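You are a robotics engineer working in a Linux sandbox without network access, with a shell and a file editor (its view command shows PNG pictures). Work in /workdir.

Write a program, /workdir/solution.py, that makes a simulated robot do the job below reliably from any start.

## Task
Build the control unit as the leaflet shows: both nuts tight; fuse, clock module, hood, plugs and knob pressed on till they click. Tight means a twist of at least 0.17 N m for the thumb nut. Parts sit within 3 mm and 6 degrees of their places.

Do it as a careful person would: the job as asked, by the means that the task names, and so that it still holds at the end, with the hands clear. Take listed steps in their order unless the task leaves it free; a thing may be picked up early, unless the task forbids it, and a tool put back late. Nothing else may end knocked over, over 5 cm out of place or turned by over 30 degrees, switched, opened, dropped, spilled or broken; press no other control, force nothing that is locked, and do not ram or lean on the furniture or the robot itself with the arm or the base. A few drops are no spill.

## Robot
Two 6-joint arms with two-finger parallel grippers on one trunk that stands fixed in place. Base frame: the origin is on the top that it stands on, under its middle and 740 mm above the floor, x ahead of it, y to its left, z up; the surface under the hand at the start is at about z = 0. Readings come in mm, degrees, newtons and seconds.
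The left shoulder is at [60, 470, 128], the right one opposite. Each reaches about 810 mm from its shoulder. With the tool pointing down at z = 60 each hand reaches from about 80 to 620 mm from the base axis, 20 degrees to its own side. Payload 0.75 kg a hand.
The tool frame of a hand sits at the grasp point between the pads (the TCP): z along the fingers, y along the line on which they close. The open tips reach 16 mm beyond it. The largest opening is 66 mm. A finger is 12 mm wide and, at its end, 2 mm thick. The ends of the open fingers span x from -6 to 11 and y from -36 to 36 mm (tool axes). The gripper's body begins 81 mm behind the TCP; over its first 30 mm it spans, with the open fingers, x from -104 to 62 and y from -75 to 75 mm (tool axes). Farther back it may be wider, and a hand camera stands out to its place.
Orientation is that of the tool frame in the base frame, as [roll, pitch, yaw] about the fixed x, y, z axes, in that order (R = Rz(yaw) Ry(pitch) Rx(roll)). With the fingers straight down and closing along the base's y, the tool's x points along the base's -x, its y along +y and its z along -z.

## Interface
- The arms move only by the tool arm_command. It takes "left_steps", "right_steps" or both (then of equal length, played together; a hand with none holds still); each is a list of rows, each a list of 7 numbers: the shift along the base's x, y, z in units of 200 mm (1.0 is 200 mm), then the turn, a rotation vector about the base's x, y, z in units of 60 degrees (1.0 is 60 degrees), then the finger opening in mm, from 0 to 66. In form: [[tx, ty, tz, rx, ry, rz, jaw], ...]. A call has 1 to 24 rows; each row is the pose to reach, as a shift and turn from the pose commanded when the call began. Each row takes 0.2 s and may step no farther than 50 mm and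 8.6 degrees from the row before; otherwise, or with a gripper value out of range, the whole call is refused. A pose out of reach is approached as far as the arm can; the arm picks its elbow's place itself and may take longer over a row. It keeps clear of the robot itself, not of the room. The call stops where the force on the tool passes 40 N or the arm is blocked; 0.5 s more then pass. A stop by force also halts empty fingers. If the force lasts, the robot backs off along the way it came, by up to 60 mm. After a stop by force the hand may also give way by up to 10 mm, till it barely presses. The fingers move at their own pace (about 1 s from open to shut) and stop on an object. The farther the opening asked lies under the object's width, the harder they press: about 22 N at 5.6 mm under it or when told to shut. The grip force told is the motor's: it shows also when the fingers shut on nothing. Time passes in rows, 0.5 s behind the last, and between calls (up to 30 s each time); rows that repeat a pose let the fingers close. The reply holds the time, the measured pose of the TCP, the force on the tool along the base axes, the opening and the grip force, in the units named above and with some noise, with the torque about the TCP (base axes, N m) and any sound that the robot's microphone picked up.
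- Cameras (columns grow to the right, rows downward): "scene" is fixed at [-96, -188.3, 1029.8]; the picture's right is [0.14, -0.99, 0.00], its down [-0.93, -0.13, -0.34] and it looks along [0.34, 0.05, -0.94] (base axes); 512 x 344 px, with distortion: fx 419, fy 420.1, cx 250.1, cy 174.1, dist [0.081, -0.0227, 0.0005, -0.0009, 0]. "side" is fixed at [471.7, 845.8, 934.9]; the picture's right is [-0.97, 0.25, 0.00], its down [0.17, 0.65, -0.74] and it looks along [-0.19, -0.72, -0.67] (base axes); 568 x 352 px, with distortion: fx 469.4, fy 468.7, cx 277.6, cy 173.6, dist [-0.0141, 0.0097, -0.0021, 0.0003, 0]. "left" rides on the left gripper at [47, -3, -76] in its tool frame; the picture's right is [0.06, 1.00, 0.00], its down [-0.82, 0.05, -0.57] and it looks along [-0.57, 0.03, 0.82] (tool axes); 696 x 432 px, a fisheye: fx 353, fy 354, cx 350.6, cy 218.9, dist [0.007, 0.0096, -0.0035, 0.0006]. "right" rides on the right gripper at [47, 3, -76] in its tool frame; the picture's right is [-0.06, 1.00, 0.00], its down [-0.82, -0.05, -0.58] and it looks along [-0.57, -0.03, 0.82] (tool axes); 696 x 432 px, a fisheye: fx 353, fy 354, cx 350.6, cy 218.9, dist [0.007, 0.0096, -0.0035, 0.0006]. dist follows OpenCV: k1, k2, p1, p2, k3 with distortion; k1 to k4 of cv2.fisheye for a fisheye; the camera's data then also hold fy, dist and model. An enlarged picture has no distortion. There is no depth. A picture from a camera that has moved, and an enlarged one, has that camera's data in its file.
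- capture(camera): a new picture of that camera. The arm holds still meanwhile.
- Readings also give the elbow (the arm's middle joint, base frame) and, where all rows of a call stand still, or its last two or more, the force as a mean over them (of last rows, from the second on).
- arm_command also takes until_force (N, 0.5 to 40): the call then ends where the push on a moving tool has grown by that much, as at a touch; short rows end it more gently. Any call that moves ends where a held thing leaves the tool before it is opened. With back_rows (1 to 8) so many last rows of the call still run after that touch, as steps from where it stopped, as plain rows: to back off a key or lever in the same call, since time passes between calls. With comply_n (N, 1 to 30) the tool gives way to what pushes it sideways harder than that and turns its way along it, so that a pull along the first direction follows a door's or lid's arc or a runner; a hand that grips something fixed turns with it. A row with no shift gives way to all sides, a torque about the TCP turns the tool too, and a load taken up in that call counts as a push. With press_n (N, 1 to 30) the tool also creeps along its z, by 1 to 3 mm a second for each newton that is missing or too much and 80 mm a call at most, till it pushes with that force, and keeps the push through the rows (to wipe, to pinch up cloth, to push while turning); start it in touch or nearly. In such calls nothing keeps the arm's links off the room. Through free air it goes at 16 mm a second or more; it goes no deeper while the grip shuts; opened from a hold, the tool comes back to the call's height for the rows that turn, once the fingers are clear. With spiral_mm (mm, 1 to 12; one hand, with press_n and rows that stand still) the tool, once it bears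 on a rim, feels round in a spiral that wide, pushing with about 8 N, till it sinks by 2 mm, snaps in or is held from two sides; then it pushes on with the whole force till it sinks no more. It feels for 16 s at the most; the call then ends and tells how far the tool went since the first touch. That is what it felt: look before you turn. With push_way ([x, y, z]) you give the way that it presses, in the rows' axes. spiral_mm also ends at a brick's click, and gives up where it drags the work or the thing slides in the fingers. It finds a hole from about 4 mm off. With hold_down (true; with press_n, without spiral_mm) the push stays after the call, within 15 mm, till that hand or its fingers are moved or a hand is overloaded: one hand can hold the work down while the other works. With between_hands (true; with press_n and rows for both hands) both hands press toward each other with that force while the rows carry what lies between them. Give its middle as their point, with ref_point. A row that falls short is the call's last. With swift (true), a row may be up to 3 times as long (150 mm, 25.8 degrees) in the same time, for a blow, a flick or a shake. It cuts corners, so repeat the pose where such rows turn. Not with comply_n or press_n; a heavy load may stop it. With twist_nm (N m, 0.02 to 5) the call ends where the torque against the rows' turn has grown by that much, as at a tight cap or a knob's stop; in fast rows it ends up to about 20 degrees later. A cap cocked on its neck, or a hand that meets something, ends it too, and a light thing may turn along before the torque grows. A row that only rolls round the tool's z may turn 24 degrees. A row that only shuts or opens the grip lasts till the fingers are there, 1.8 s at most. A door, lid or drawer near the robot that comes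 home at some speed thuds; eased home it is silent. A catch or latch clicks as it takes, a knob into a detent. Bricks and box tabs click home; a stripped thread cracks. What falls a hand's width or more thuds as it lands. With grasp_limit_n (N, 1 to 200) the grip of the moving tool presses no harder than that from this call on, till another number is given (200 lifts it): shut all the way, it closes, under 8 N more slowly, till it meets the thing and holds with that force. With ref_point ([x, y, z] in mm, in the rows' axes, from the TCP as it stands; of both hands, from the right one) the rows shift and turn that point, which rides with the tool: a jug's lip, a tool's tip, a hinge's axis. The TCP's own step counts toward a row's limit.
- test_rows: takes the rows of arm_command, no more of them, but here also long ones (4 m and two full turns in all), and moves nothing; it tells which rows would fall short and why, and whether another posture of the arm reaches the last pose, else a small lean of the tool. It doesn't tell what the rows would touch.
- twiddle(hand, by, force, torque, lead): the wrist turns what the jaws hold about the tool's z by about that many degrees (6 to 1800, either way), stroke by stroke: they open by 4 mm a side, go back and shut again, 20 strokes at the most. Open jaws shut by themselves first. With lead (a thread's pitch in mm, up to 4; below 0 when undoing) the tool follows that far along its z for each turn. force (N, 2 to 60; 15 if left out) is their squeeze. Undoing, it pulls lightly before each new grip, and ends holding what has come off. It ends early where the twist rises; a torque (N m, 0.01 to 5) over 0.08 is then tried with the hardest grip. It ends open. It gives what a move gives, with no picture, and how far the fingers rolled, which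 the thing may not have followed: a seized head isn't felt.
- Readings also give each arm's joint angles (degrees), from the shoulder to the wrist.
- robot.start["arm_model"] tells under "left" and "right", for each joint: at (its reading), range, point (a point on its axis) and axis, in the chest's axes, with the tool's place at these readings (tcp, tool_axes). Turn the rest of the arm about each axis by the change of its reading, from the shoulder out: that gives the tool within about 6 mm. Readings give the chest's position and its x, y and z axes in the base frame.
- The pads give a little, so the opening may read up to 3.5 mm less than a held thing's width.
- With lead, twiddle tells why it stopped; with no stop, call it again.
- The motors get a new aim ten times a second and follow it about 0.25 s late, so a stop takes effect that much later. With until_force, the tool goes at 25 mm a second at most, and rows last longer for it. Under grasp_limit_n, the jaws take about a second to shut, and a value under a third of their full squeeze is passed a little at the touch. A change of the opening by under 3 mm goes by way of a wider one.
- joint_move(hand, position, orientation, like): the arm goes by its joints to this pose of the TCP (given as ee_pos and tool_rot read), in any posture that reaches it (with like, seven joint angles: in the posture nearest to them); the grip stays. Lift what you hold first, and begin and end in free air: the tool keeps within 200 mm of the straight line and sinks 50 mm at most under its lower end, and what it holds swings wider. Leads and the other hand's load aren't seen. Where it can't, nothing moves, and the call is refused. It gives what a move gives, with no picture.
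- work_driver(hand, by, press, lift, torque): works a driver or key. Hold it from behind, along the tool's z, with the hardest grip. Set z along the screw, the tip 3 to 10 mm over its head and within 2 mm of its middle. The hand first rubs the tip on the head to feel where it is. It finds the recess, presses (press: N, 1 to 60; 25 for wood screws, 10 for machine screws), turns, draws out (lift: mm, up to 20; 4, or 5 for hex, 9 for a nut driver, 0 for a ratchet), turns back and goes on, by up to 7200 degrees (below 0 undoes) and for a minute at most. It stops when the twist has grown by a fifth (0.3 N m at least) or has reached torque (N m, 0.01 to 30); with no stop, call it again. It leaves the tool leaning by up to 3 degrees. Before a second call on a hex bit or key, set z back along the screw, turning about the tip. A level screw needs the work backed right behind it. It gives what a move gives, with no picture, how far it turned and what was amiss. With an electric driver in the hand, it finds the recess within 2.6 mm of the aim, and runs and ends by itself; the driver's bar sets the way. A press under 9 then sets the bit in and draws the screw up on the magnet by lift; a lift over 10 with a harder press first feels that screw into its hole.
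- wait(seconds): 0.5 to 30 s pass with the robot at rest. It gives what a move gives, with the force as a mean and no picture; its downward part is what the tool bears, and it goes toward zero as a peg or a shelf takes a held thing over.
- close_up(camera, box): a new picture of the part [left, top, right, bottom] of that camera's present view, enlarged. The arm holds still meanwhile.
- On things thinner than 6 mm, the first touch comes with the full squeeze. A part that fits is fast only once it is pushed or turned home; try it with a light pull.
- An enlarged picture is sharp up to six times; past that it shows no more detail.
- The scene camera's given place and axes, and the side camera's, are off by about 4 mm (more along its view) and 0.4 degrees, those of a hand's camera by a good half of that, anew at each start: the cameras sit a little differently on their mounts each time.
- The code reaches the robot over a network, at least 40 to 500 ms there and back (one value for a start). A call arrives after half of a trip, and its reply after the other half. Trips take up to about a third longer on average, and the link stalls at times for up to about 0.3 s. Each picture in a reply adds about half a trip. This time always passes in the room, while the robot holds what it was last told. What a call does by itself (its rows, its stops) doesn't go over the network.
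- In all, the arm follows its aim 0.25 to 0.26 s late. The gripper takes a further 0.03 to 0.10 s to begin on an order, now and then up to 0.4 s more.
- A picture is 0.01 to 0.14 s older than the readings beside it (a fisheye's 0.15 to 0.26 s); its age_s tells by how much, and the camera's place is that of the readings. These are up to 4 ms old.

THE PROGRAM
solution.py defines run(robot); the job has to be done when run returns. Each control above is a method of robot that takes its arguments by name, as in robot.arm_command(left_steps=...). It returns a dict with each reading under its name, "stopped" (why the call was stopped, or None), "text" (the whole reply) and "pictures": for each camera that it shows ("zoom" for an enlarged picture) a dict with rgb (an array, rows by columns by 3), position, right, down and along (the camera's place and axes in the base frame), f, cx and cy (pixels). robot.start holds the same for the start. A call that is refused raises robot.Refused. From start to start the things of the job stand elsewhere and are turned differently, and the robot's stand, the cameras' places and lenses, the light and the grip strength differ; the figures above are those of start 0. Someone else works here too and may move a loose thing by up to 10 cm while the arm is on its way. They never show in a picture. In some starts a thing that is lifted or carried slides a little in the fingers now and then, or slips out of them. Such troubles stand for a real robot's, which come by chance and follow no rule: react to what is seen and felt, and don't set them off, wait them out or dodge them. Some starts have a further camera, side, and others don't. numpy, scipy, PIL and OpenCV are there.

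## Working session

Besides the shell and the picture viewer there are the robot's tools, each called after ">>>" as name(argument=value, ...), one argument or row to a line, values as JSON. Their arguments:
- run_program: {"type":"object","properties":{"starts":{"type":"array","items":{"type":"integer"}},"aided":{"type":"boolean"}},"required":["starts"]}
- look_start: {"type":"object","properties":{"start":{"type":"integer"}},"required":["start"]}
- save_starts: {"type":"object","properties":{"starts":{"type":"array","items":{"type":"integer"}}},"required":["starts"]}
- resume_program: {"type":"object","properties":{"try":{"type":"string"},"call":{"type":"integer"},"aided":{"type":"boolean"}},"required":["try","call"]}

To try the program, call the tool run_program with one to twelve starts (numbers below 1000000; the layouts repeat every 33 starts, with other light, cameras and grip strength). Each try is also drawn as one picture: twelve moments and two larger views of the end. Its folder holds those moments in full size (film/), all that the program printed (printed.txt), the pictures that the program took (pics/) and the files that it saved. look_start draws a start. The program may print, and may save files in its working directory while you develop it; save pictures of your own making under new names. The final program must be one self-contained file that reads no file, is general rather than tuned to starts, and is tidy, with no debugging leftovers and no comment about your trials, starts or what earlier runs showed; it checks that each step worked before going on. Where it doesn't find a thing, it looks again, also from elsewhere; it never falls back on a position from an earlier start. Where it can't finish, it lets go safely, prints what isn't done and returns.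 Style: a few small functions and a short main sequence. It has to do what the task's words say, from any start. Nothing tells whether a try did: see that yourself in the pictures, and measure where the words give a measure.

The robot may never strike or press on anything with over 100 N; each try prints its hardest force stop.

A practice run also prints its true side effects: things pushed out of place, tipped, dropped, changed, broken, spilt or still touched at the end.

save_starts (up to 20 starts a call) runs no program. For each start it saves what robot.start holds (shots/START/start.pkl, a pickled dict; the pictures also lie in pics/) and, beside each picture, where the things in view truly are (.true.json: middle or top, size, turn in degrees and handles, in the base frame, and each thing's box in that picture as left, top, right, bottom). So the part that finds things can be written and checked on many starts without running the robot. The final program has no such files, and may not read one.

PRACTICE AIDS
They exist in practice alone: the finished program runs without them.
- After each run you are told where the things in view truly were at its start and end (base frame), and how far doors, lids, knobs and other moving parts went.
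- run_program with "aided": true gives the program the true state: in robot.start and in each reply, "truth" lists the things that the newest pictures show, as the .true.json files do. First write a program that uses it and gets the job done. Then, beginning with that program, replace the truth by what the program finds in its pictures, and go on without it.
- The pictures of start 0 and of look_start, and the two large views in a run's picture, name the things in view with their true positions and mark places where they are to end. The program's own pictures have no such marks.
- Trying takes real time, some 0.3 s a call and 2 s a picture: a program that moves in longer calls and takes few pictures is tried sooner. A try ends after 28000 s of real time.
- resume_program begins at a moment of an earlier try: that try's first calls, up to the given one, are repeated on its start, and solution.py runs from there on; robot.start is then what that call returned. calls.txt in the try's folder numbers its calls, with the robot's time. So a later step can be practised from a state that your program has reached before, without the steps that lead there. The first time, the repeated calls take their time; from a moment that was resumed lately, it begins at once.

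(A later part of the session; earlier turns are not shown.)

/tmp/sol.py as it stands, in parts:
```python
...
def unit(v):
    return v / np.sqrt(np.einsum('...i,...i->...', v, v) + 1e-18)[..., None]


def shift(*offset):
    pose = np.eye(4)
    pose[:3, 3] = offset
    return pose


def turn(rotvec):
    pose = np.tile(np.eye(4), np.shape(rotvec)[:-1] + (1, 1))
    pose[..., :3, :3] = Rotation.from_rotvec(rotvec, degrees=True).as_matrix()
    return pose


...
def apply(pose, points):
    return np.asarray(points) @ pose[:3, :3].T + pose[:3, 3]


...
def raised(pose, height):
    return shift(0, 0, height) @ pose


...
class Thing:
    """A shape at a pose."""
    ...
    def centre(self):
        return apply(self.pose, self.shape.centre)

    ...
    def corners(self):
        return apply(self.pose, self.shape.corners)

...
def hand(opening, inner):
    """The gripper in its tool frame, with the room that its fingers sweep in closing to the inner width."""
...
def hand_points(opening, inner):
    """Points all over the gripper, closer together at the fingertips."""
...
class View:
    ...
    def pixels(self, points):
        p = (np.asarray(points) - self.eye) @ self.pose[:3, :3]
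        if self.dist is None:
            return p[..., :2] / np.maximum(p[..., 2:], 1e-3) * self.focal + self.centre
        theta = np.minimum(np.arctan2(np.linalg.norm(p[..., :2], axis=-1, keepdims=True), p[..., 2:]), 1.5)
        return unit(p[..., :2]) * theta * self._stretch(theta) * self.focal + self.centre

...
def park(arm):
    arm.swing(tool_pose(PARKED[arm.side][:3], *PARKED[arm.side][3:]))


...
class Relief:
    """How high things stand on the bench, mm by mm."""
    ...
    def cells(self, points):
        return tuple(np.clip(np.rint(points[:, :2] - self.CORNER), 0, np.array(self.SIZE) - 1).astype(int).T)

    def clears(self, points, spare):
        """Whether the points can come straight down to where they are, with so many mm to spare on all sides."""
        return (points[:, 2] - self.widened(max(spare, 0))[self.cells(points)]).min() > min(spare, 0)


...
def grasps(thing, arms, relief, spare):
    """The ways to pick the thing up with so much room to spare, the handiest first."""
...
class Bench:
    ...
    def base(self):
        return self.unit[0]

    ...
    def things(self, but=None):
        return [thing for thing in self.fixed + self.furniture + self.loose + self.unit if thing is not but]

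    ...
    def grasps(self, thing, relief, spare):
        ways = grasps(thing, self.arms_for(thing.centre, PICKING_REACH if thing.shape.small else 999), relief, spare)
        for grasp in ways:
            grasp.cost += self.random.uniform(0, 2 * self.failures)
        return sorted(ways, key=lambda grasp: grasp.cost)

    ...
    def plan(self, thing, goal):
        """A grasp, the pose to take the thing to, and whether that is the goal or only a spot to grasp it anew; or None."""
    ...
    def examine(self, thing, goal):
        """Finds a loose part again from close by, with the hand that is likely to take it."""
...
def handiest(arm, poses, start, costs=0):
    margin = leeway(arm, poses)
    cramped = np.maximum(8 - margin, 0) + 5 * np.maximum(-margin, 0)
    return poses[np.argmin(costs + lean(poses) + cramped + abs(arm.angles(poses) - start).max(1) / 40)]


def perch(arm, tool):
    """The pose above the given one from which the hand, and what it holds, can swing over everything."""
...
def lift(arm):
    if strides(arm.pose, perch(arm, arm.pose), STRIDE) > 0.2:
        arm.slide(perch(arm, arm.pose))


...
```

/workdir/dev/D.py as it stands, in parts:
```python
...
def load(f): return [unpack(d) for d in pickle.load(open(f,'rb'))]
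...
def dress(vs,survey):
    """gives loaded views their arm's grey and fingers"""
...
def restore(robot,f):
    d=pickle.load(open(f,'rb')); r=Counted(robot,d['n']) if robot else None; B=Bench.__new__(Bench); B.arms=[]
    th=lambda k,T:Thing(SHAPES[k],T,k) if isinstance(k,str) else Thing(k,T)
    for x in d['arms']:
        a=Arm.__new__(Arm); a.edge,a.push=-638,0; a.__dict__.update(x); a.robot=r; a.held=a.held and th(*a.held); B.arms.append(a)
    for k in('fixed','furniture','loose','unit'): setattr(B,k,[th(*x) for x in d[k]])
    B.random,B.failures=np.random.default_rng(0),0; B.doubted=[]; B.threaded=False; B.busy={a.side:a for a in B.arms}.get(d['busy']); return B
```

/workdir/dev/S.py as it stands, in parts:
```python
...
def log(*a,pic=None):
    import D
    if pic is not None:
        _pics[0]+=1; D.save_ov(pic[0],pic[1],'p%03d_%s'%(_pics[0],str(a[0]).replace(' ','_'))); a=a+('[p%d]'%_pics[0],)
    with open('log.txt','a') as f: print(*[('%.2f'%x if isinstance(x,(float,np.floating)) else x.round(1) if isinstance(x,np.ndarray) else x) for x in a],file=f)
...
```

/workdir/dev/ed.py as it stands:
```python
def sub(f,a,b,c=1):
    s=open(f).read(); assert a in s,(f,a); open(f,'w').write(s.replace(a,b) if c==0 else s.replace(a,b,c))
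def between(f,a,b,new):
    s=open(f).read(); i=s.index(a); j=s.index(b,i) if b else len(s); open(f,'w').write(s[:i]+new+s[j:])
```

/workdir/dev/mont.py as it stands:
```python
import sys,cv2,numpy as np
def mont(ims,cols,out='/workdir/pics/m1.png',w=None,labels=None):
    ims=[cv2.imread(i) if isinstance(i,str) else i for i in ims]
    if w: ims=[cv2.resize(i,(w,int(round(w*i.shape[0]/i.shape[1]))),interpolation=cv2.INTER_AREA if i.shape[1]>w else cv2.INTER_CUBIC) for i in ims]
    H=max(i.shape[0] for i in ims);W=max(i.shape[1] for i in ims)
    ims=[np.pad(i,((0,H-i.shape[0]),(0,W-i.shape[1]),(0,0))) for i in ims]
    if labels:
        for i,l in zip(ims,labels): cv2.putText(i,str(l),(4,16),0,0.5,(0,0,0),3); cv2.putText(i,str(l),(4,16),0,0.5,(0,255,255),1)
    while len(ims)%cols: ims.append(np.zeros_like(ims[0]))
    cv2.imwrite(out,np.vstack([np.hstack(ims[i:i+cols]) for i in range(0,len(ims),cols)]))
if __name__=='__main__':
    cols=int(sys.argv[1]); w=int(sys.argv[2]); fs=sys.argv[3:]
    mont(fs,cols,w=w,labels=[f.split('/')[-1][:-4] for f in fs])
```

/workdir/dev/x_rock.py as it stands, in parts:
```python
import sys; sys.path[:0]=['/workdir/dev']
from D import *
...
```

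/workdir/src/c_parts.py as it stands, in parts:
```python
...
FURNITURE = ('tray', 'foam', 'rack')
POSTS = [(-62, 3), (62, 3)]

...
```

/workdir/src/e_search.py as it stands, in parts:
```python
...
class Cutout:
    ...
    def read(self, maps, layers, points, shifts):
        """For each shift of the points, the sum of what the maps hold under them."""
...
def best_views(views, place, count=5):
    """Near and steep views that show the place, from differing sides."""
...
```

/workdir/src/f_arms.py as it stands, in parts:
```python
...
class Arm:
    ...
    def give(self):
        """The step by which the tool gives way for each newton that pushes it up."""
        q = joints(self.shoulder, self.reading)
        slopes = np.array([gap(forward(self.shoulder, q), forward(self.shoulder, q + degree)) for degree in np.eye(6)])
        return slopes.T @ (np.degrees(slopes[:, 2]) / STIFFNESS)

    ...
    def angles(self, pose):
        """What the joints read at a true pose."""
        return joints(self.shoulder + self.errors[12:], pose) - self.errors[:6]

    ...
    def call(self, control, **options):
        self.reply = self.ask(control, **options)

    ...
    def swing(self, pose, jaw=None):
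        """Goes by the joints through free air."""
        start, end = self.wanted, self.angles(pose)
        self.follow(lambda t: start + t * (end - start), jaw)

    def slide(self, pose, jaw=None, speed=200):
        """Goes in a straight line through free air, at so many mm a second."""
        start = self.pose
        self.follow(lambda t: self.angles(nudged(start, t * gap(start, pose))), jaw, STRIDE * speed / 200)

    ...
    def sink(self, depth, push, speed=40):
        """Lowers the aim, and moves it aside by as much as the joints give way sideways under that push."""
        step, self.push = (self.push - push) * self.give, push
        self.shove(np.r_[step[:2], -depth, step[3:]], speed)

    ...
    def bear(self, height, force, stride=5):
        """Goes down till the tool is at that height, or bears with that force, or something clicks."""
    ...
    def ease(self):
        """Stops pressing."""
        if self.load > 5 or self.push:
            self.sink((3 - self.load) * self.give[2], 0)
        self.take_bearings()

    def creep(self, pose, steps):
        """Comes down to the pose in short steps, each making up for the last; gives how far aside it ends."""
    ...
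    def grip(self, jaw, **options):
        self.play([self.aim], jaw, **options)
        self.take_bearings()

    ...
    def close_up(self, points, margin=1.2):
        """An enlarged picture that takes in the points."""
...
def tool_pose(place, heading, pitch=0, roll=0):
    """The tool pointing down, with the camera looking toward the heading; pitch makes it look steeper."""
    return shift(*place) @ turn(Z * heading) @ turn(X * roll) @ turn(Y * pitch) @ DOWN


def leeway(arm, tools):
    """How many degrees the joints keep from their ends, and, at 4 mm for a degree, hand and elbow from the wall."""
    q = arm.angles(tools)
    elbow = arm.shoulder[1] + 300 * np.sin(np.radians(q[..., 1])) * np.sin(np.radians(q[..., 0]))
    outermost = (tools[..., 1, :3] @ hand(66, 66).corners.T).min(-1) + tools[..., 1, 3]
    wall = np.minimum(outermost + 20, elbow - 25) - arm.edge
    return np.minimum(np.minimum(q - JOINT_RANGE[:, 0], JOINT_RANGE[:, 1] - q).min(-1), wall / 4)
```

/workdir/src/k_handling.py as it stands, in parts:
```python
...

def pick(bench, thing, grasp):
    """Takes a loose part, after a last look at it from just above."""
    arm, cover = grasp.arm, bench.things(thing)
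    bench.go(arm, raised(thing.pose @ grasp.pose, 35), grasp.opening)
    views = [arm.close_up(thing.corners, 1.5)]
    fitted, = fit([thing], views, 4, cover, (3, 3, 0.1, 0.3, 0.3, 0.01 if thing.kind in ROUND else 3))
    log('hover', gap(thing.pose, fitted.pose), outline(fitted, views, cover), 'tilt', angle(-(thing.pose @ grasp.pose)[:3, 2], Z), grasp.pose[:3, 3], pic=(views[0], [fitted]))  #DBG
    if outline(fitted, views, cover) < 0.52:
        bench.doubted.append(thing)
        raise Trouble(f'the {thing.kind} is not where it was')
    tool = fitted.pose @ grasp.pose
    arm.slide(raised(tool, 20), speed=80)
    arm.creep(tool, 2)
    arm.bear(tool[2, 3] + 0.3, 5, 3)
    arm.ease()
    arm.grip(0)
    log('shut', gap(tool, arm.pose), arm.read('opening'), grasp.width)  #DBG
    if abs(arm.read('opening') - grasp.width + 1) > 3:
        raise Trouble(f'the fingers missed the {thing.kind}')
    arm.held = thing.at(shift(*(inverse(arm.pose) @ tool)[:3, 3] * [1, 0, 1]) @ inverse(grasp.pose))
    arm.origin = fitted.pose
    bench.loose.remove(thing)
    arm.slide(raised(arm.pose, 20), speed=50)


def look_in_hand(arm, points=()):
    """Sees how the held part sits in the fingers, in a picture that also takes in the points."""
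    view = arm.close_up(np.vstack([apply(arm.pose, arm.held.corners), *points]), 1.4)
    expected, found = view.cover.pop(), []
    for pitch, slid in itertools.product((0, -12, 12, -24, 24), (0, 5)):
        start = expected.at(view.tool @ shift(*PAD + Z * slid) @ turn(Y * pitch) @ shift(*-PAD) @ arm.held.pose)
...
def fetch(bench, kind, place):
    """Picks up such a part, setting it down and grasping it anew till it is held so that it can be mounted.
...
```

View /workdir/pics/m1.png

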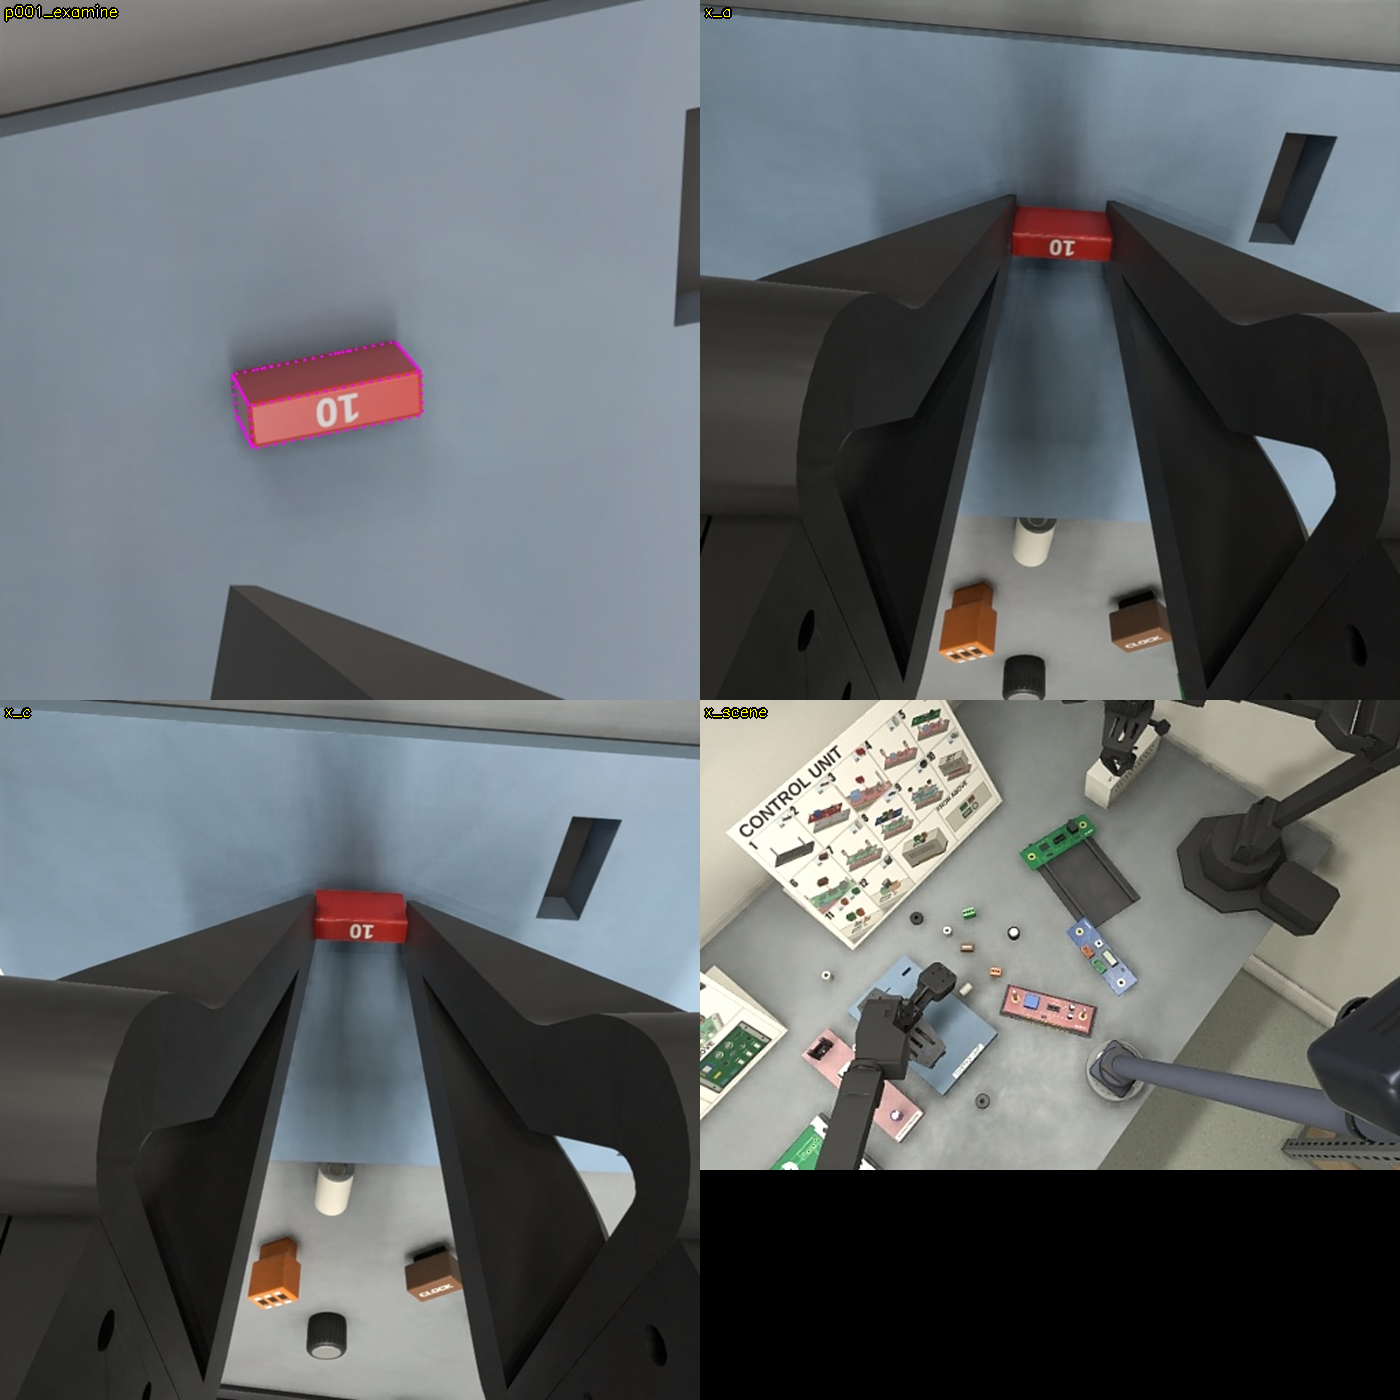

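```bash
cd /workdir && cp -r src bak/src_ctx9_start && python3 - <<'E'
import sys; sys.path[:0]=['/workdir/dev']
from ed import *
f='src/k_handling.py'
sub(f,'''def pick(bench, thing, grasp):
''','''def pin_tray(bench, picker, point):
    """Bears down beside the point with the other hand's fingertips, if they have room there; gives that arm."""
    arm = next(arm for arm in bench.arms if arm is not picker)
    relief, tip = Relief(bench.things() + [Thing(hand(66, 0), picker.pose)]), shift(-PAD[0], 0, -15.5)
    ahead = np.degrees(np.arctan2(*(point - arm.shoulder)[1::-1]))
    for away in range(24, 73, 8):
        poses = np.array([tool_pose(point - away * turn(Z * (ahead + side))[:3, 0], ahead + heading, pitch) @ tip
                          for side in range(-90, 91, 30) for heading in range(-30, 31, 15) for pitch in (-15, -30, -45)])
        poses = [pose for pose in poses[leeway(arm, poses) > 3] if relief.heights[relief.cells(apply(pose, -tip[None, :3, 3]))] > 12
                 and relief.clears(apply(raised(pose, 4), hand_points(0, 0)), 6)]
        if poses:
            tool = handiest(arm, np.array(poses), arm.wanted)
            arm.swing(perch(arm, tool), 0)
            arm.slide(raised(tool, 20), speed=100)
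            arm.creep(raised(tool, 3), 2)
            arm.bear(tool[2, 3] - 8, 16)
            log('pinned', away, gap(tool, arm.pose), arm.read('contact_force'))  #DBG
            return arm


def pick(bench, thing, grasp):
''')
sub(f,'''    arm.origin = fitted.pose
    bench.loose.remove(thing)
    arm.slide(raised(arm.pose, 20), speed=50)
''','''    arm.origin = fitted.pose
    helper = pin_tray(bench, arm, np.r_[fitted.centre[:2], TRAY_TOP]) if in_pocket(bench, fitted) else None
    bench.loose.remove(thing)
    arm.slide(raised(arm.pose, 20), speed=50)
    if helper:
        log('pulled', gap(tool, arm.pose), arm.read('contact_force'), arm.read('opening'))  #DBG
        helper.ease()
        lift(helper)
        park(helper)
''')
sub(f,'''def pin_tray(''','''def in_pocket(bench, thing):
    """Whether the thing sticks in the tray, which is so light that it would come along."""
    under = Relief([other for other in bench.furniture if other.kind == 'tray'])
    return (under.heights[under.cells(thing.corners)] > thing.corners[:, 2] + 3).all(where=thing.corners[:, 2] < thing.corners[:, 2].min() + 2)


def pin_tray(''')
sub('src/c_parts.py','''POSTS = [''','''TRAY_TOP = 14
POSTS = [''')
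E
cat > dev/x_pin.py <<'E'
import sys; sys.path[:0]=['/workdir/dev']
from D import *
import D,S
def run(robot):
    B=D.restore(robot,'/workdir/runs/028_start18/ck_1.pkl')
    arm,place=fetch(B,'fuse',shift(8,3,17.4))
    cv2.imwrite('x_a.jpg',arm.ask('capture',camera=arm.side)['pictures'][arm.side]['rgb'][...,::-1])
    cv2.imwrite('x_scene.jpg',arm.ask('capture',camera='scene')['pictures']['scene']['rgb'][...,::-1])
E
cat > /tmp/t.py <<'E'
import sys; sys.path[:0]=['/workdir/dev']
from D import *
import D,S,time
np.set_printoptions(precision=1,suppress=True)
B=D.restore(None,'runs/028_start18/ck_1.pkl')
th=[t for t in B.loose if t.kind=='fuse'][0]; goal=B.base.pose@shift(8,3,17.4)
print([in_pocket(B,t) for t in B.loose])
g,pose,final=B.plan(th,goal); tool=th.pose@g.pose; print(g.arm.side,g.width,tool,final)
class P: pose=tool
picker=g.arm; picker.truly=lambda *a:tool
h=[a for a in B.arms if a is not picker][0]
h.swing=lambda p,j:print('swing',p,h.angles(p)); h.slide=lambda p,speed:print(p,h.angles(p)); h.creep=h.bear=lambda *a:0
S.log=print
t=time.time(); pin_tray(B,picker,np.r_[th.centre[:2],14]); print(time.time()-t)
E
python3 /tmp/t.py; cat dev/S.py
```

```text
[np.False_, np.False_, np.False_, np.False_, np.False_, np.False_, np.False_, np.False_, np.False_, np.False_, np.False_, np.False_, np.False_, np.True_]
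left 18.7 [[  0.    1.   -0.  295.9]
 [  1.   -0.   -0.  178.2]
 [ -0.   -0.   -1.   32.3]
 [  0.    0.    0.    1. ]] True
swing [[ -0.5  -0.6   0.5 234.3]
 [ -0.5   0.8   0.5 129.7]
 [ -0.7   0.   -0.7 136.9]
 [  0.    0.    0.    1. ]] [ 83.1  34.9  67.1 -41.5  49.1  57.8]
[[ -0.5  -0.6   0.5 234.3]
 [ -0.5   0.8   0.5 129.7]
 [ -0.7   0.   -0.7  47.4]
 [  0.    0.    0.    1. ]] [ 83.1  41.1  74.  -50.8  39.7  70.8]
pinned 72 [ -68.9 -183.4  113.3  -26.    36.4   -8.8] [2.2, 7.6, 0.7]
0.6622025966644287
"""loads all source pieces into one namespace"""
import glob,os
os.environ.setdefault('OPENBLAS_NUM_THREADS','1')
for _f in sorted(glob.glob('/workdir/src/[a-z]_*.py')):
    exec(compile(open(_f).read(),_f,'exec'),globals())
np.set_printoptions(precision=2,suppress=True,linewidth=200)
cv2.setNumThreads(1)
_pics=[0]
def log(*a,pic=None):
    import D
    if pic is not None:
        _pics[0]+=1; D.save_ov(pic[0],pic[1],'p%03d_%s'%(_pics[0],str(a[0]).replace(' ','_'))); a=a+('[p%d]'%_pics[0],)
    with open('log.txt','a') as f: print(*[('%.2f'%x if isinstance(x,(float,np.floating)) else x.round(1) if isinstance(x,np.ndarray) else x) for x in a],file=f)
def jlog(a):
    import pickle
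    if hasattr(a,'dbg') and 'runs' in os.getcwd():
        with open('jlog.pkl','ab') as f: pickle.dump((a.side,a.reply['clock'],a.shoulder,*a.dbg,a.wanted,a.ways,joints(a.shoulder,a.reading),a.read('contact_force')),f)

def heard(reply):
    for l in reply['text'].split('\n'):
        if l.strip() and not l.startswith(('left_','right_','chest','clock','stops so far')) and 'joints allow' not in l and ('pics/' not in l) and 'taken' not in l and 'times; it has' not in l: log('   **',l)
def dump_views(views):
    import D
    D.dump([D.pack(v) for v in views],'survey%d.pkl'%len(glob.glob('survey*.pkl')))
DEV_LIMIT,DEV_UNTIL,DEV_RESUME=9,99,None
def checkpoint(B,tag):
    import D; D.checkpoint(B,tag)
def dev_start(B,steps):
    import D
    if DEV_RESUME:
        B=D.restore(B.arms[0].robot.robot,DEV_RESUME); steps=steps[len(B.unit)-1:]
    return B,steps

_truth=[[]]
_heard=heard
def heard(reply):
    _heard(reply)
    if reply.get('truth'): _truth[0]=reply['truth']
def truth(arm): return ' '.join('%s:%s' % (t['name'][-4:],t['yaw'])+(':%s'%t['centre'][2] if 'nut' in t['name'] else '') for t in _truth[0] if isinstance(t,dict) and t['name'] in ('thumb nut','control unit base'))
```

```bash
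cd /workdir && cp dev/x_pin.py solution.py
```

```text
(no output)
```

>>> resume_program(
  try="028_start18",
  call=97,
  aided=true,
)

```text
start 18: the program crashed; ended at 209 s after 13 calls; force stops 1, the hardest at 44 N; side effects: unit kit is still touched; unit fuse is still touched; picture: runs/030_start18/film.png
truly, at the start (base frame, mm): control unit base middle [156.0, -12.0, 36.0], turned -156.0 degrees; supply board middle [277.0, -266.0, 22.0], turned -107.0 degrees; logic board middle [352.0, -288.0, 21.0], turned -107.0 degrees; display board middle [145.0, -150.0, 22.0], turned -14.0 degrees; spacer middle [372.0, 247.0, 11.0], turned -43.0 degrees; spacer middle [396.0, -10.0, 11.0], turned 79.0 degrees; spacer middle [298.0, 51.0, 7.0], turned 176.0 degrees; spacer middle [507.0, 189.0, 11.0], turned -134.0 degrees; thumb nut middle [146.0, 180.0, 7.0], turned 158.0 degrees; thumb nut middle [461.0, 6.0, 7.0], turned -66.0 degrees; blade fuse middle [297.0, 180.0, 17.0], turned 179.0 degrees; clock module middle [347.0, -9.0, 9.0], turned 39.0 degrees; terminal plug middle [388.0, -62.0, 13.0], turned -122.0 degrees; terminal plug middle [274.0, -6.0, 13.0], turned 32.0 degrees; control knob middle [299.0, -87.0, 8.0], turned -105.0 degrees; control unit hood middle [353.0, -498.0, 38.0], turned -90.0 degrees
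truly, at the end (base frame, mm): control unit base middle [156.0, -13.0, 36.0], turned -156.0 degrees; supply board middle [156.0, -13.0, 24.0], turned -156.0 degrees; logic board middle [352.0, -289.0, 21.0], turned -107.0 degrees; display board middle [145.0, -150.0, 22.0], turned -14.0 degrees; spacer middle [372.0, 247.0, 11.0], turned -43.0 degrees; spacer middle [396.0, -10.0, 11.0], turned 79.0 degrees; spacer middle [298.0, 51.0, 7.0], turned 176.0 degrees; spacer middle [507.0, 189.0, 11.0], turned -134.0 degrees; thumb nut middle [146.0, 180.0, 7.0], turned 158.0 degrees; thumb nut middle [461.0, 6.0, 7.0], turned -66.0 degrees; blade fuse middle [302.0, 193.0, 17.0], turned -179.0 degrees; clock module middle [347.0, -9.0, 9.0], turned 39.0 degrees; terminal plug middle [388.0, -62.0, 13.0], turned -122.0 degrees; terminal plug middle [274.0, -6.0, 13.0], turned 32.0 degrees; control knob middle [299.0, -87.0, 8.0], turned -105.0 degrees; control unit hood middle [353.0, -498.0, 38.0], turned -90.0 degrees
Traceback (most recent call last):
  File "solution.py", line 6, in run
    arm,place=fetch(B,'fuse',shift(8,3,17.4))
              ~~~~~^^^^^^^^^^^^^^^^^^^^^^^^^^
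  File "/workdir/src/k_handling.py", line 115, in fetch
    pick(bench, thing, grasp)
    ~~~~^^^^^^^^^^^^^^^^^^^^^
  File "/workdir/src/k_handling.py", line 52, in pick
    helper = pin_tray(bench, arm, np.r_[fitted.centre[:2], TRAY_TOP]) if in_pocket(bench, fitted) else None
             ~~~~~~~~^^^^^^^^^^^^^^^^^^^^^^^^^^^^^^^^^^^^^^^^^^^^^^^^
  File "/workdir/src/k_handling.py", line 23, in pin_tray
    arm.swing(perch(arm, tool), 0)
    ~~~~~~~~~^^^^^^^^^^^^^^^^^^^^^
  File "/workdir/src/f_arms.py", line 122, in swing
    self.follow(lambda t: start + t * (end - start), jaw)
    ~~~~~~~~~~~^^^^^^^^^^^^^^^^^^^^^^^^^^^^^^^^^^^^^^^^^^
  File "/workdir/src/f_arms.py", line 116, in follow
    self.play([self.aim_for(route(t)) for t in pace / pace[-1]], jaw)
    ~~~~~~~~~^^^^^^^^^^^^^^^^^^^^^^^^^^^^^^^^^^^^^^^^^^^^^^^^^^^^^^^^
  File "/workdir/src/f_arms.py", line 108, in play
    raise Trouble(f'the {self.side} arm was stopped: {self.reply["stopped"]}')
S.Trouble: the right arm was stopped: stopped in row 20 (right hand): the force on the tool passed its limit at 44 N (the readings are from after the stop) (hand on the other arm); the commanded pose is now the measured one
```

View /workdir/runs/030_start18/film.png

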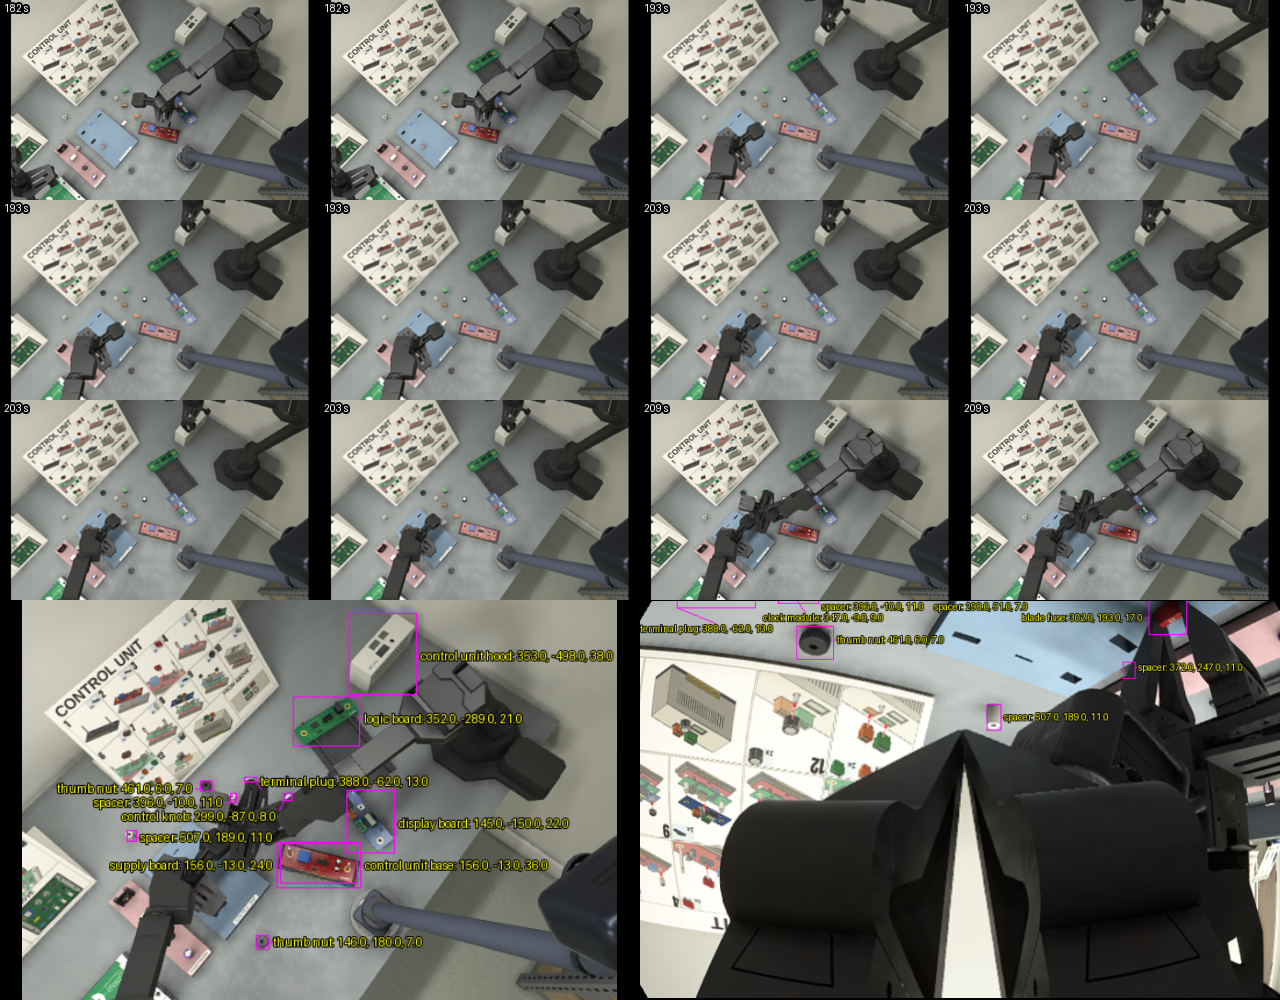

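```bash
cd /workdir && cut -c1-250 runs/030_start18/log.txt; tail -4 runs/030_start18/calls.txt | cut -c1-600; ls runs/030_start18/film
```

```text
examine left [ 0.2 -0.   0.7  0.4  0.6 -0.4] tilt 0.66 0.67 0.66 o 0.79 [ 0.  -0.  -0.3] [p1]
hover [-0.1  0.3  0.   0.   0.   0.3] 0.88 tilt 0.06 [-0.   3.4 25.5] [p2]
  creep [ -0.2  -1.7 -20.4   0.    0.2   0.1] [ 1.2 -1.2]
  creep [ -0.4  -1.1 -10.2   0.    0.2  -0.1] [ 0.6 -1. ]
  creep [ 0.5 -0.4  0.2 -0.   0.2 -0.2] [0.7 0.1]
shut [-0.5  0.5 -0.7 -0.  -0.2  0.1] 17.70 18.70
   ** stopped in row 20 (right hand): the force on the tool passed its limit at 44 N (the readings are from after the stop) (hand on the other arm); the commanded pose is now the measured one
107 201.5 s arm_command
108 203.1 s arm_command
109 204.2 s arm_command
110 209.3 s arm_command
00_182s.png
01_182s.png
02_193s.png
03_193s.png
04_193s.png
05_193s.png
06_203s.png
07_203s.png
08_203s.png
09_203s.png
10_209s.png
11_209s.png
```

```bash
cd /workdir && python3 - <<'E'
import sys; sys.path[:0]=['/workdir/dev']
from ed import *
f='src/k_handling.py'
sub(f,'''            arm.swing(perch(arm, tool), 0)
            arm.slide(raised(tool, 20), speed=100)
''','''            arm.swing(drawn_back(perch(arm, tool)), 0)
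            arm.slide(perch(arm, tool), speed=100)
            arm.slide(raised(tool, 20), speed=100)
''')
sub(f,'''        lift(helper)
        park(helper)
''','''        lift(helper)
        helper.slide(drawn_back(helper.pose))
        park(helper)
''')
sub(f,'''def pin_tray(''','''def drawn_back(tool):
    return shift(*-200 * unit(tool[:3, 2] * [1, 1, 0])) @ tool


def pin_tray(''')
E
```

```text
(no output)
```

>>> resume_program(
  try="028_start18",
  call=97,
  aided=true,
)

```text
start 18: the program ran to its end; ended at 242 s after 31 calls; force stops 0; side effects: unit fuse is still touched; picture: runs/031_start18/film.png
truly, at the start (base frame, mm): control unit base middle [156.0, -12.0, 36.0], turned -156.0 degrees; supply board middle [277.0, -266.0, 22.0], turned -107.0 degrees; logic board middle [352.0, -288.0, 21.0], turned -107.0 degrees; display board middle [145.0, -150.0, 22.0], turned -14.0 degrees; spacer middle [372.0, 247.0, 11.0], turned -43.0 degrees; spacer middle [396.0, -10.0, 11.0], turned 79.0 degrees; spacer middle [298.0, 51.0, 7.0], turned 176.0 degrees; spacer middle [507.0, 189.0, 11.0], turned -134.0 degrees; thumb nut middle [146.0, 180.0, 7.0], turned 158.0 degrees; thumb nut middle [461.0, 6.0, 7.0], turned -66.0 degrees; blade fuse middle [297.0, 180.0, 17.0], turned 179.0 degrees; clock module middle [347.0, -9.0, 9.0], turned 39.0 degrees; terminal plug middle [388.0, -62.0, 13.0], turned -122.0 degrees; terminal plug middle [274.0, -6.0, 13.0], turned 32.0 degrees; control knob middle [299.0, -87.0, 8.0], turned -105.0 degrees; control unit hood middle [353.0, -498.0, 38.0], turned -90.0 degrees
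truly, at the end (base frame, mm): control unit base middle [156.0, -13.0, 36.0], turned -156.0 degrees; supply board middle [156.0, -13.0, 24.0], turned -156.0 degrees; logic board middle [352.0, -289.0, 21.0], turned -107.0 degrees; display board middle [145.0, -150.0, 22.0], turned -14.0 degrees; spacer middle [372.0, 247.0, 11.0], turned -43.0 degrees; spacer middle [396.0, -10.0, 11.0], turned 79.0 degrees; spacer middle [298.0, 51.0, 7.0], turned 176.0 degrees; spacer middle [507.0, 189.0, 11.0], turned -134.0 degrees; thumb nut middle [146.0, 180.0, 7.0], turned 158.0 degrees; thumb nut middle [461.0, 6.0, 7.0], turned -66.0 degrees; blade fuse middle [295.0, 181.0, 33.0], turned -178.0 degrees; clock module middle [347.0, -9.0, 9.0], turned 39.0 degrees; terminal plug middle [388.0, -62.0, 13.0], turned -122.0 degrees; terminal plug middle [274.0, -6.0, 13.0], turned 32.0 degrees; control knob middle [299.0, -87.0, 8.0], turned -105.0 degrees; control unit hood middle [353.0, -498.0, 38.0], turned -90.0 degrees
```

```bash
cd /workdir && cut -c1-250 runs/031_start18/log.txt; python3 dev/mont.py 3 500 runs/031_start18/x_a.jpg runs/031_start18/x_scene.jpg runs/031_start18/film/0[5678]*.png
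```

```text
examine left [ 0.2 -0.   0.5  0.4  0.5 -0.3] tilt 0.62 0.71 0.71 o 0.82 [-0.   0.  -0.1] [p1]
hover [-0.1  0.1  0.   0.   0.   0.2] 0.88 tilt 0.06 [ 0.   3.4 25.5] [p2]
  creep [ -1.   -1.7 -19.9   0.    0.1  -0.2] [ 0.7 -1.9]
  creep [ -0.1  -1.  -10.    0.    0.1  -0.2] [ 0.7 -0.7]
  creep [ 0.7 -0.1  0.3 -0.   0.1 -0.2] [0.5 0.4]
shut [-0.6  0.2 -0.5  0.  -0.1  0.2] 17.70 18.70
   ** right hand out of reach, approached as far as the arm can: row 18 (row 18: the arm would meet the robot's body; short by 18.0 mm and 2.0 degrees)
  creep [ -0.3   2.6 -17.1   0.1  -0.1  -0.1] [2.4 1. ]
  creep [-1.5  4.2 -4.3  0.6 -0.2  0.4] [3.6 2.7]
  creep [-0.1  1.9  0.   0.7 -0.3  0.4] [1.8 0.7]
  bear 11.08 [-1.7, -9.3, 6.2] [0.1 0.9]
  bear 11.11 [0.8, -2.9, 6.0] [0.  0.7]
  bear 11.11 [-0.9, -5.6, 9.9] [0. 0.]
  bear 11.10 [-0.5, -7.4, 10.7] [0.  0.1]
  bear 11.06 [-1.1, -7.1, 15.8] [-0.1  0.1]
  bear 11.11 [0.1, -0.8, 14.1] [0.2 0. ]
  bear 11.06 [-3.3, -8.2, 20.5] [-0.1 -0.1]
pinned 72 [ 0.2 -0.   3.1  0.1 -0.2 -0.8] [-3.3, -8.2, 20.5]
pulled [-6.6  6.   2.9  2.2  1.6  0.3] [2.3, -1.4, -22.4] 18.20
   ** right hand out of reach, approached as far as the arm can: row 6 (row 6: the arm would meet the robot's body; short by 9.0 mm and 0.0 degrees)
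```

View /workdir/pics/m1.png

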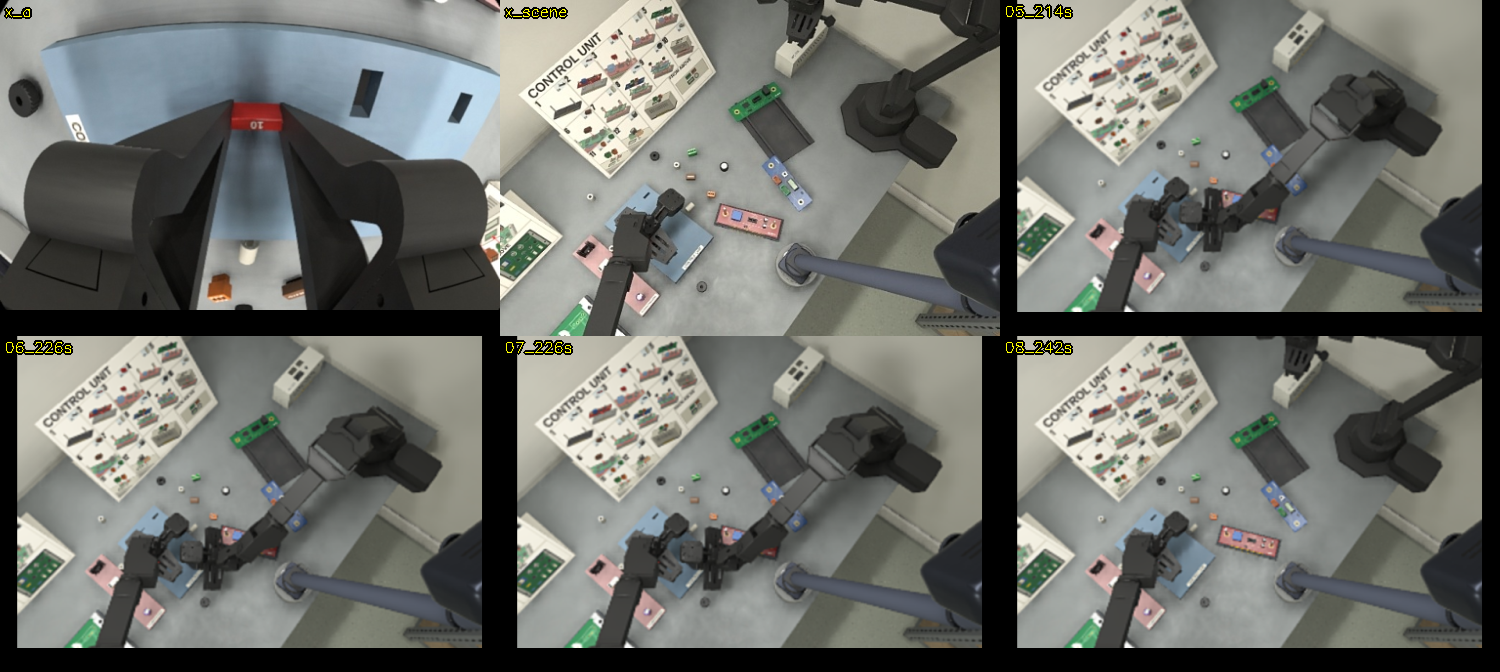

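```bash
cd /workdir && cat > /tmp/t.py <<'E'
import sys; sys.path[:0]=['/workdir/dev']
from D import *
import D,S
ims=[]
for r in ('028_start2','028_start12','028_start18'):
    B=D.restore(None,f'runs/{r}/ck_1.pkl'); tray=[t for t in B.furniture if t.kind=='tray'][0]
    vs=load(f'runs/{r}/survey0.pkl'); dress(vs,vs)
    G=np.stack(np.meshgrid(np.arange(-125,125,.25),np.arange(80,-80,-.25),[14.]),-1)[:,:,0]
    P=apply(tray.pose,G)
    for v in best_views(vs,tray.centre,2):
        ims.append(cv2.remap(v.rgb,v.pixels(P).astype(np.float32),None,cv2.INTER_CUBIC)[...,::-1])
cv2.imwrite('pics/m1.png',cv2.resize(np.vstack([np.hstack(ims[i:i+2]) for i in (0,2,4)]),None,fx=.7,fy=.7))
E
python3 /tmp/t.py
```

```text
(no output)
```

View /workdir/pics/m1.png

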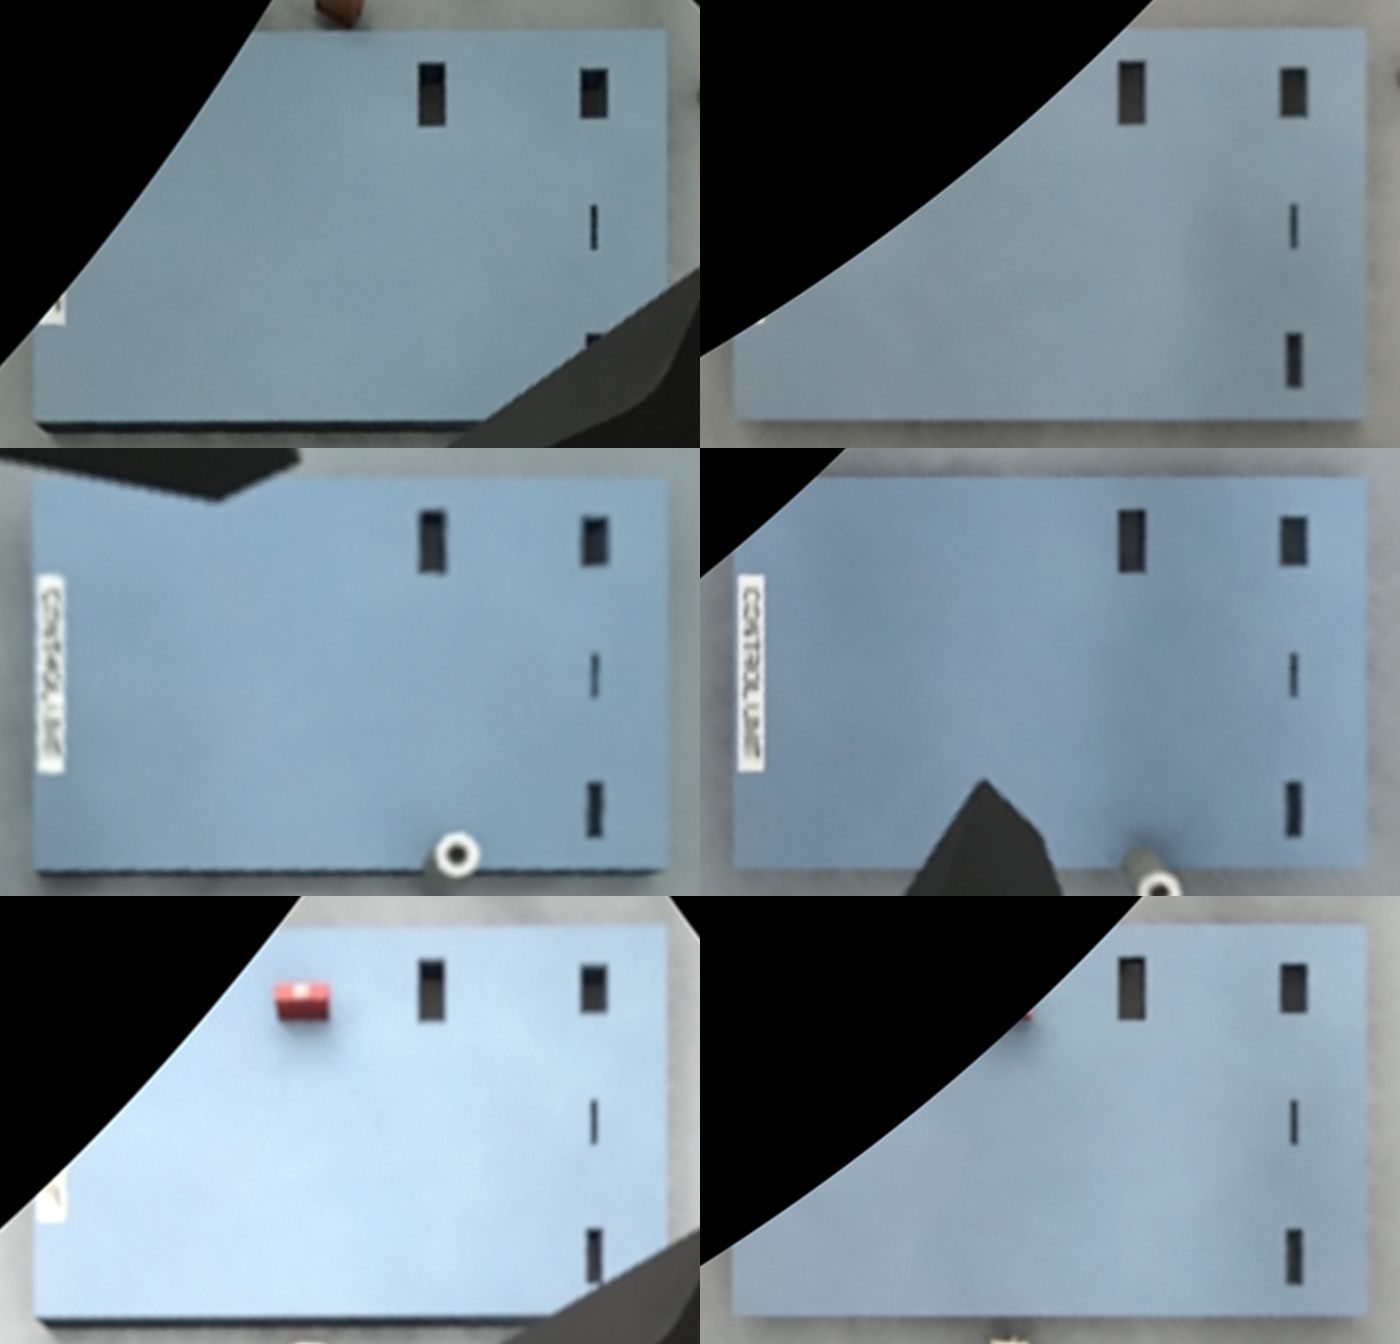

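```bash
cd /workdir && cat > dev/x_pin.py <<'E'
import sys; sys.path[:0]=['/workdir/dev']
from D import *
import D,S
def run(robot):
    B=D.restore(robot,'/workdir/runs/028_start18/ck_1.pkl')
    th=[t for t in B.loose if t.kind=='fuse'][0]; goal=B.base.pose@shift(8,3,17.4)
    th=B.examine(th,goal); rel=B.relief(th)
    ways=[g for g in B.grasps(th,rel,2) if abs(g.width-18.7)<.1 and g.arm.side=='left' and -0.75<(th.pose@g.pose)[1,2]<-0.5]; g=ways[0]; arm=g.arm
    B.go(arm,raised(th.pose@g.pose,35),g.opening); v=[arm.close_up(th.corners,1.5)]
    th,=fit([th],v,4,B.things(th),(3,3,.1,.3,.3,3)); tool=th.pose@g.pose; log(tool,g.pose)
    arm.slide(raised(tool,20),speed=80); arm.creep(tool,2); arm.bear(tool[2,3]+.3,5,3); arm.ease(); arm.grip(0)
    def tell(tag):
        r=arm.ask('close_up',camera='left',box=[150,60,550,420]); 
        log(tag,gap(tool,arm.pose),arm.read('contact_force'),arm.read('torque'),arm.read('opening'),[ (t['centre'],t['yaw']) for t in r.get('truth',[]) if 'fuse' in t['name']],arm.read('grasp_force'))
        cv2.imwrite('x_%s.jpg'%tag,r['pictures']['zoom']['rgb'][...,::-1])
    tell('a')
    h=pin_tray(B,arm,np.r_[th.centre[:2],14]); h.bear(0,27); tell('b')
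    for i in range(8):
        f=-4.0*(i+1); arm.sink(4*-arm.give[2],f); tell('c%d'%i)
        if arm.pose[2,3]>tool[2,3]+9 or arm.load<-33: break
    arm.call('wait',seconds=10); tell('d')
    cv2.imwrite('x_scene.jpg',arm.ask('capture',camera='scene')['pictures']['scene']['rgb'][...,::-1])
E
cp dev/x_pin.py solution.py
```

```text
(no output)
```

>>> resume_program(
  try="028_start18",
  call=97,
  aided=true,
)

```text
start 18: the program ran to its end; ended at 268 s after 50 calls; force stops 0; side effects: unit kit is still touched; unit fuse is still touched; picture: runs/032_start18/film.png
truly, at the start (base frame, mm): control unit base middle [156.0, -12.0, 36.0], turned -156.0 degrees; supply board middle [277.0, -266.0, 22.0], turned -107.0 degrees; logic board middle [352.0, -288.0, 21.0], turned -107.0 degrees; display board middle [145.0, -150.0, 22.0], turned -14.0 degrees; spacer middle [372.0, 247.0, 11.0], turned -43.0 degrees; spacer middle [396.0, -10.0, 11.0], turned 79.0 degrees; spacer middle [298.0, 51.0, 7.0], turned 176.0 degrees; spacer middle [507.0, 189.0, 11.0], turned -134.0 degrees; thumb nut middle [146.0, 180.0, 7.0], turned 158.0 degrees; thumb nut middle [461.0, 6.0, 7.0], turned -66.0 degrees; blade fuse middle [297.0, 180.0, 17.0], turned 179.0 degrees; clock module middle [347.0, -9.0, 9.0], turned 39.0 degrees; terminal plug middle [388.0, -62.0, 13.0], turned -122.0 degrees; terminal plug middle [274.0, -6.0, 13.0], turned 32.0 degrees; control knob middle [299.0, -87.0, 8.0], turned -105.0 degrees; control unit hood middle [353.0, -498.0, 38.0], turned -90.0 degrees
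truly, at the end (base frame, mm): control unit base middle [156.0, -13.0, 36.0], turned -156.0 degrees; supply board middle [156.0, -13.0, 24.0], turned -156.0 degrees; logic board middle [352.0, -289.0, 21.0], turned -107.0 degrees; display board middle [145.0, -150.0, 22.0], turned -14.0 degrees; spacer middle [372.0, 247.0, 11.0], turned -43.0 degrees; spacer middle [396.0, -10.0, 11.0], turned 79.0 degrees; spacer middle [298.0, 51.0, 7.0], turned 176.0 degrees; spacer middle [507.0, 189.0, 11.0], turned -134.0 degrees; thumb nut middle [146.0, 180.0, 7.0], turned 158.0 degrees; thumb nut middle [461.0, 6.0, 7.0], turned -66.0 degrees; blade fuse middle [299.0, 180.0, 20.0], turned 180.0 degrees; clock module middle [347.0, -9.0, 9.0], turned 39.0 degrees; terminal plug middle [388.0, -62.0, 13.0], turned -122.0 degrees; terminal plug middle [274.0, -6.0, 13.0], turned 32.0 degrees; control knob middle [299.0, -87.0, 8.0], turned -105.0 degrees; control unit hood middle [353.0, -498.0, 38.0], turned -90.0 degrees
```

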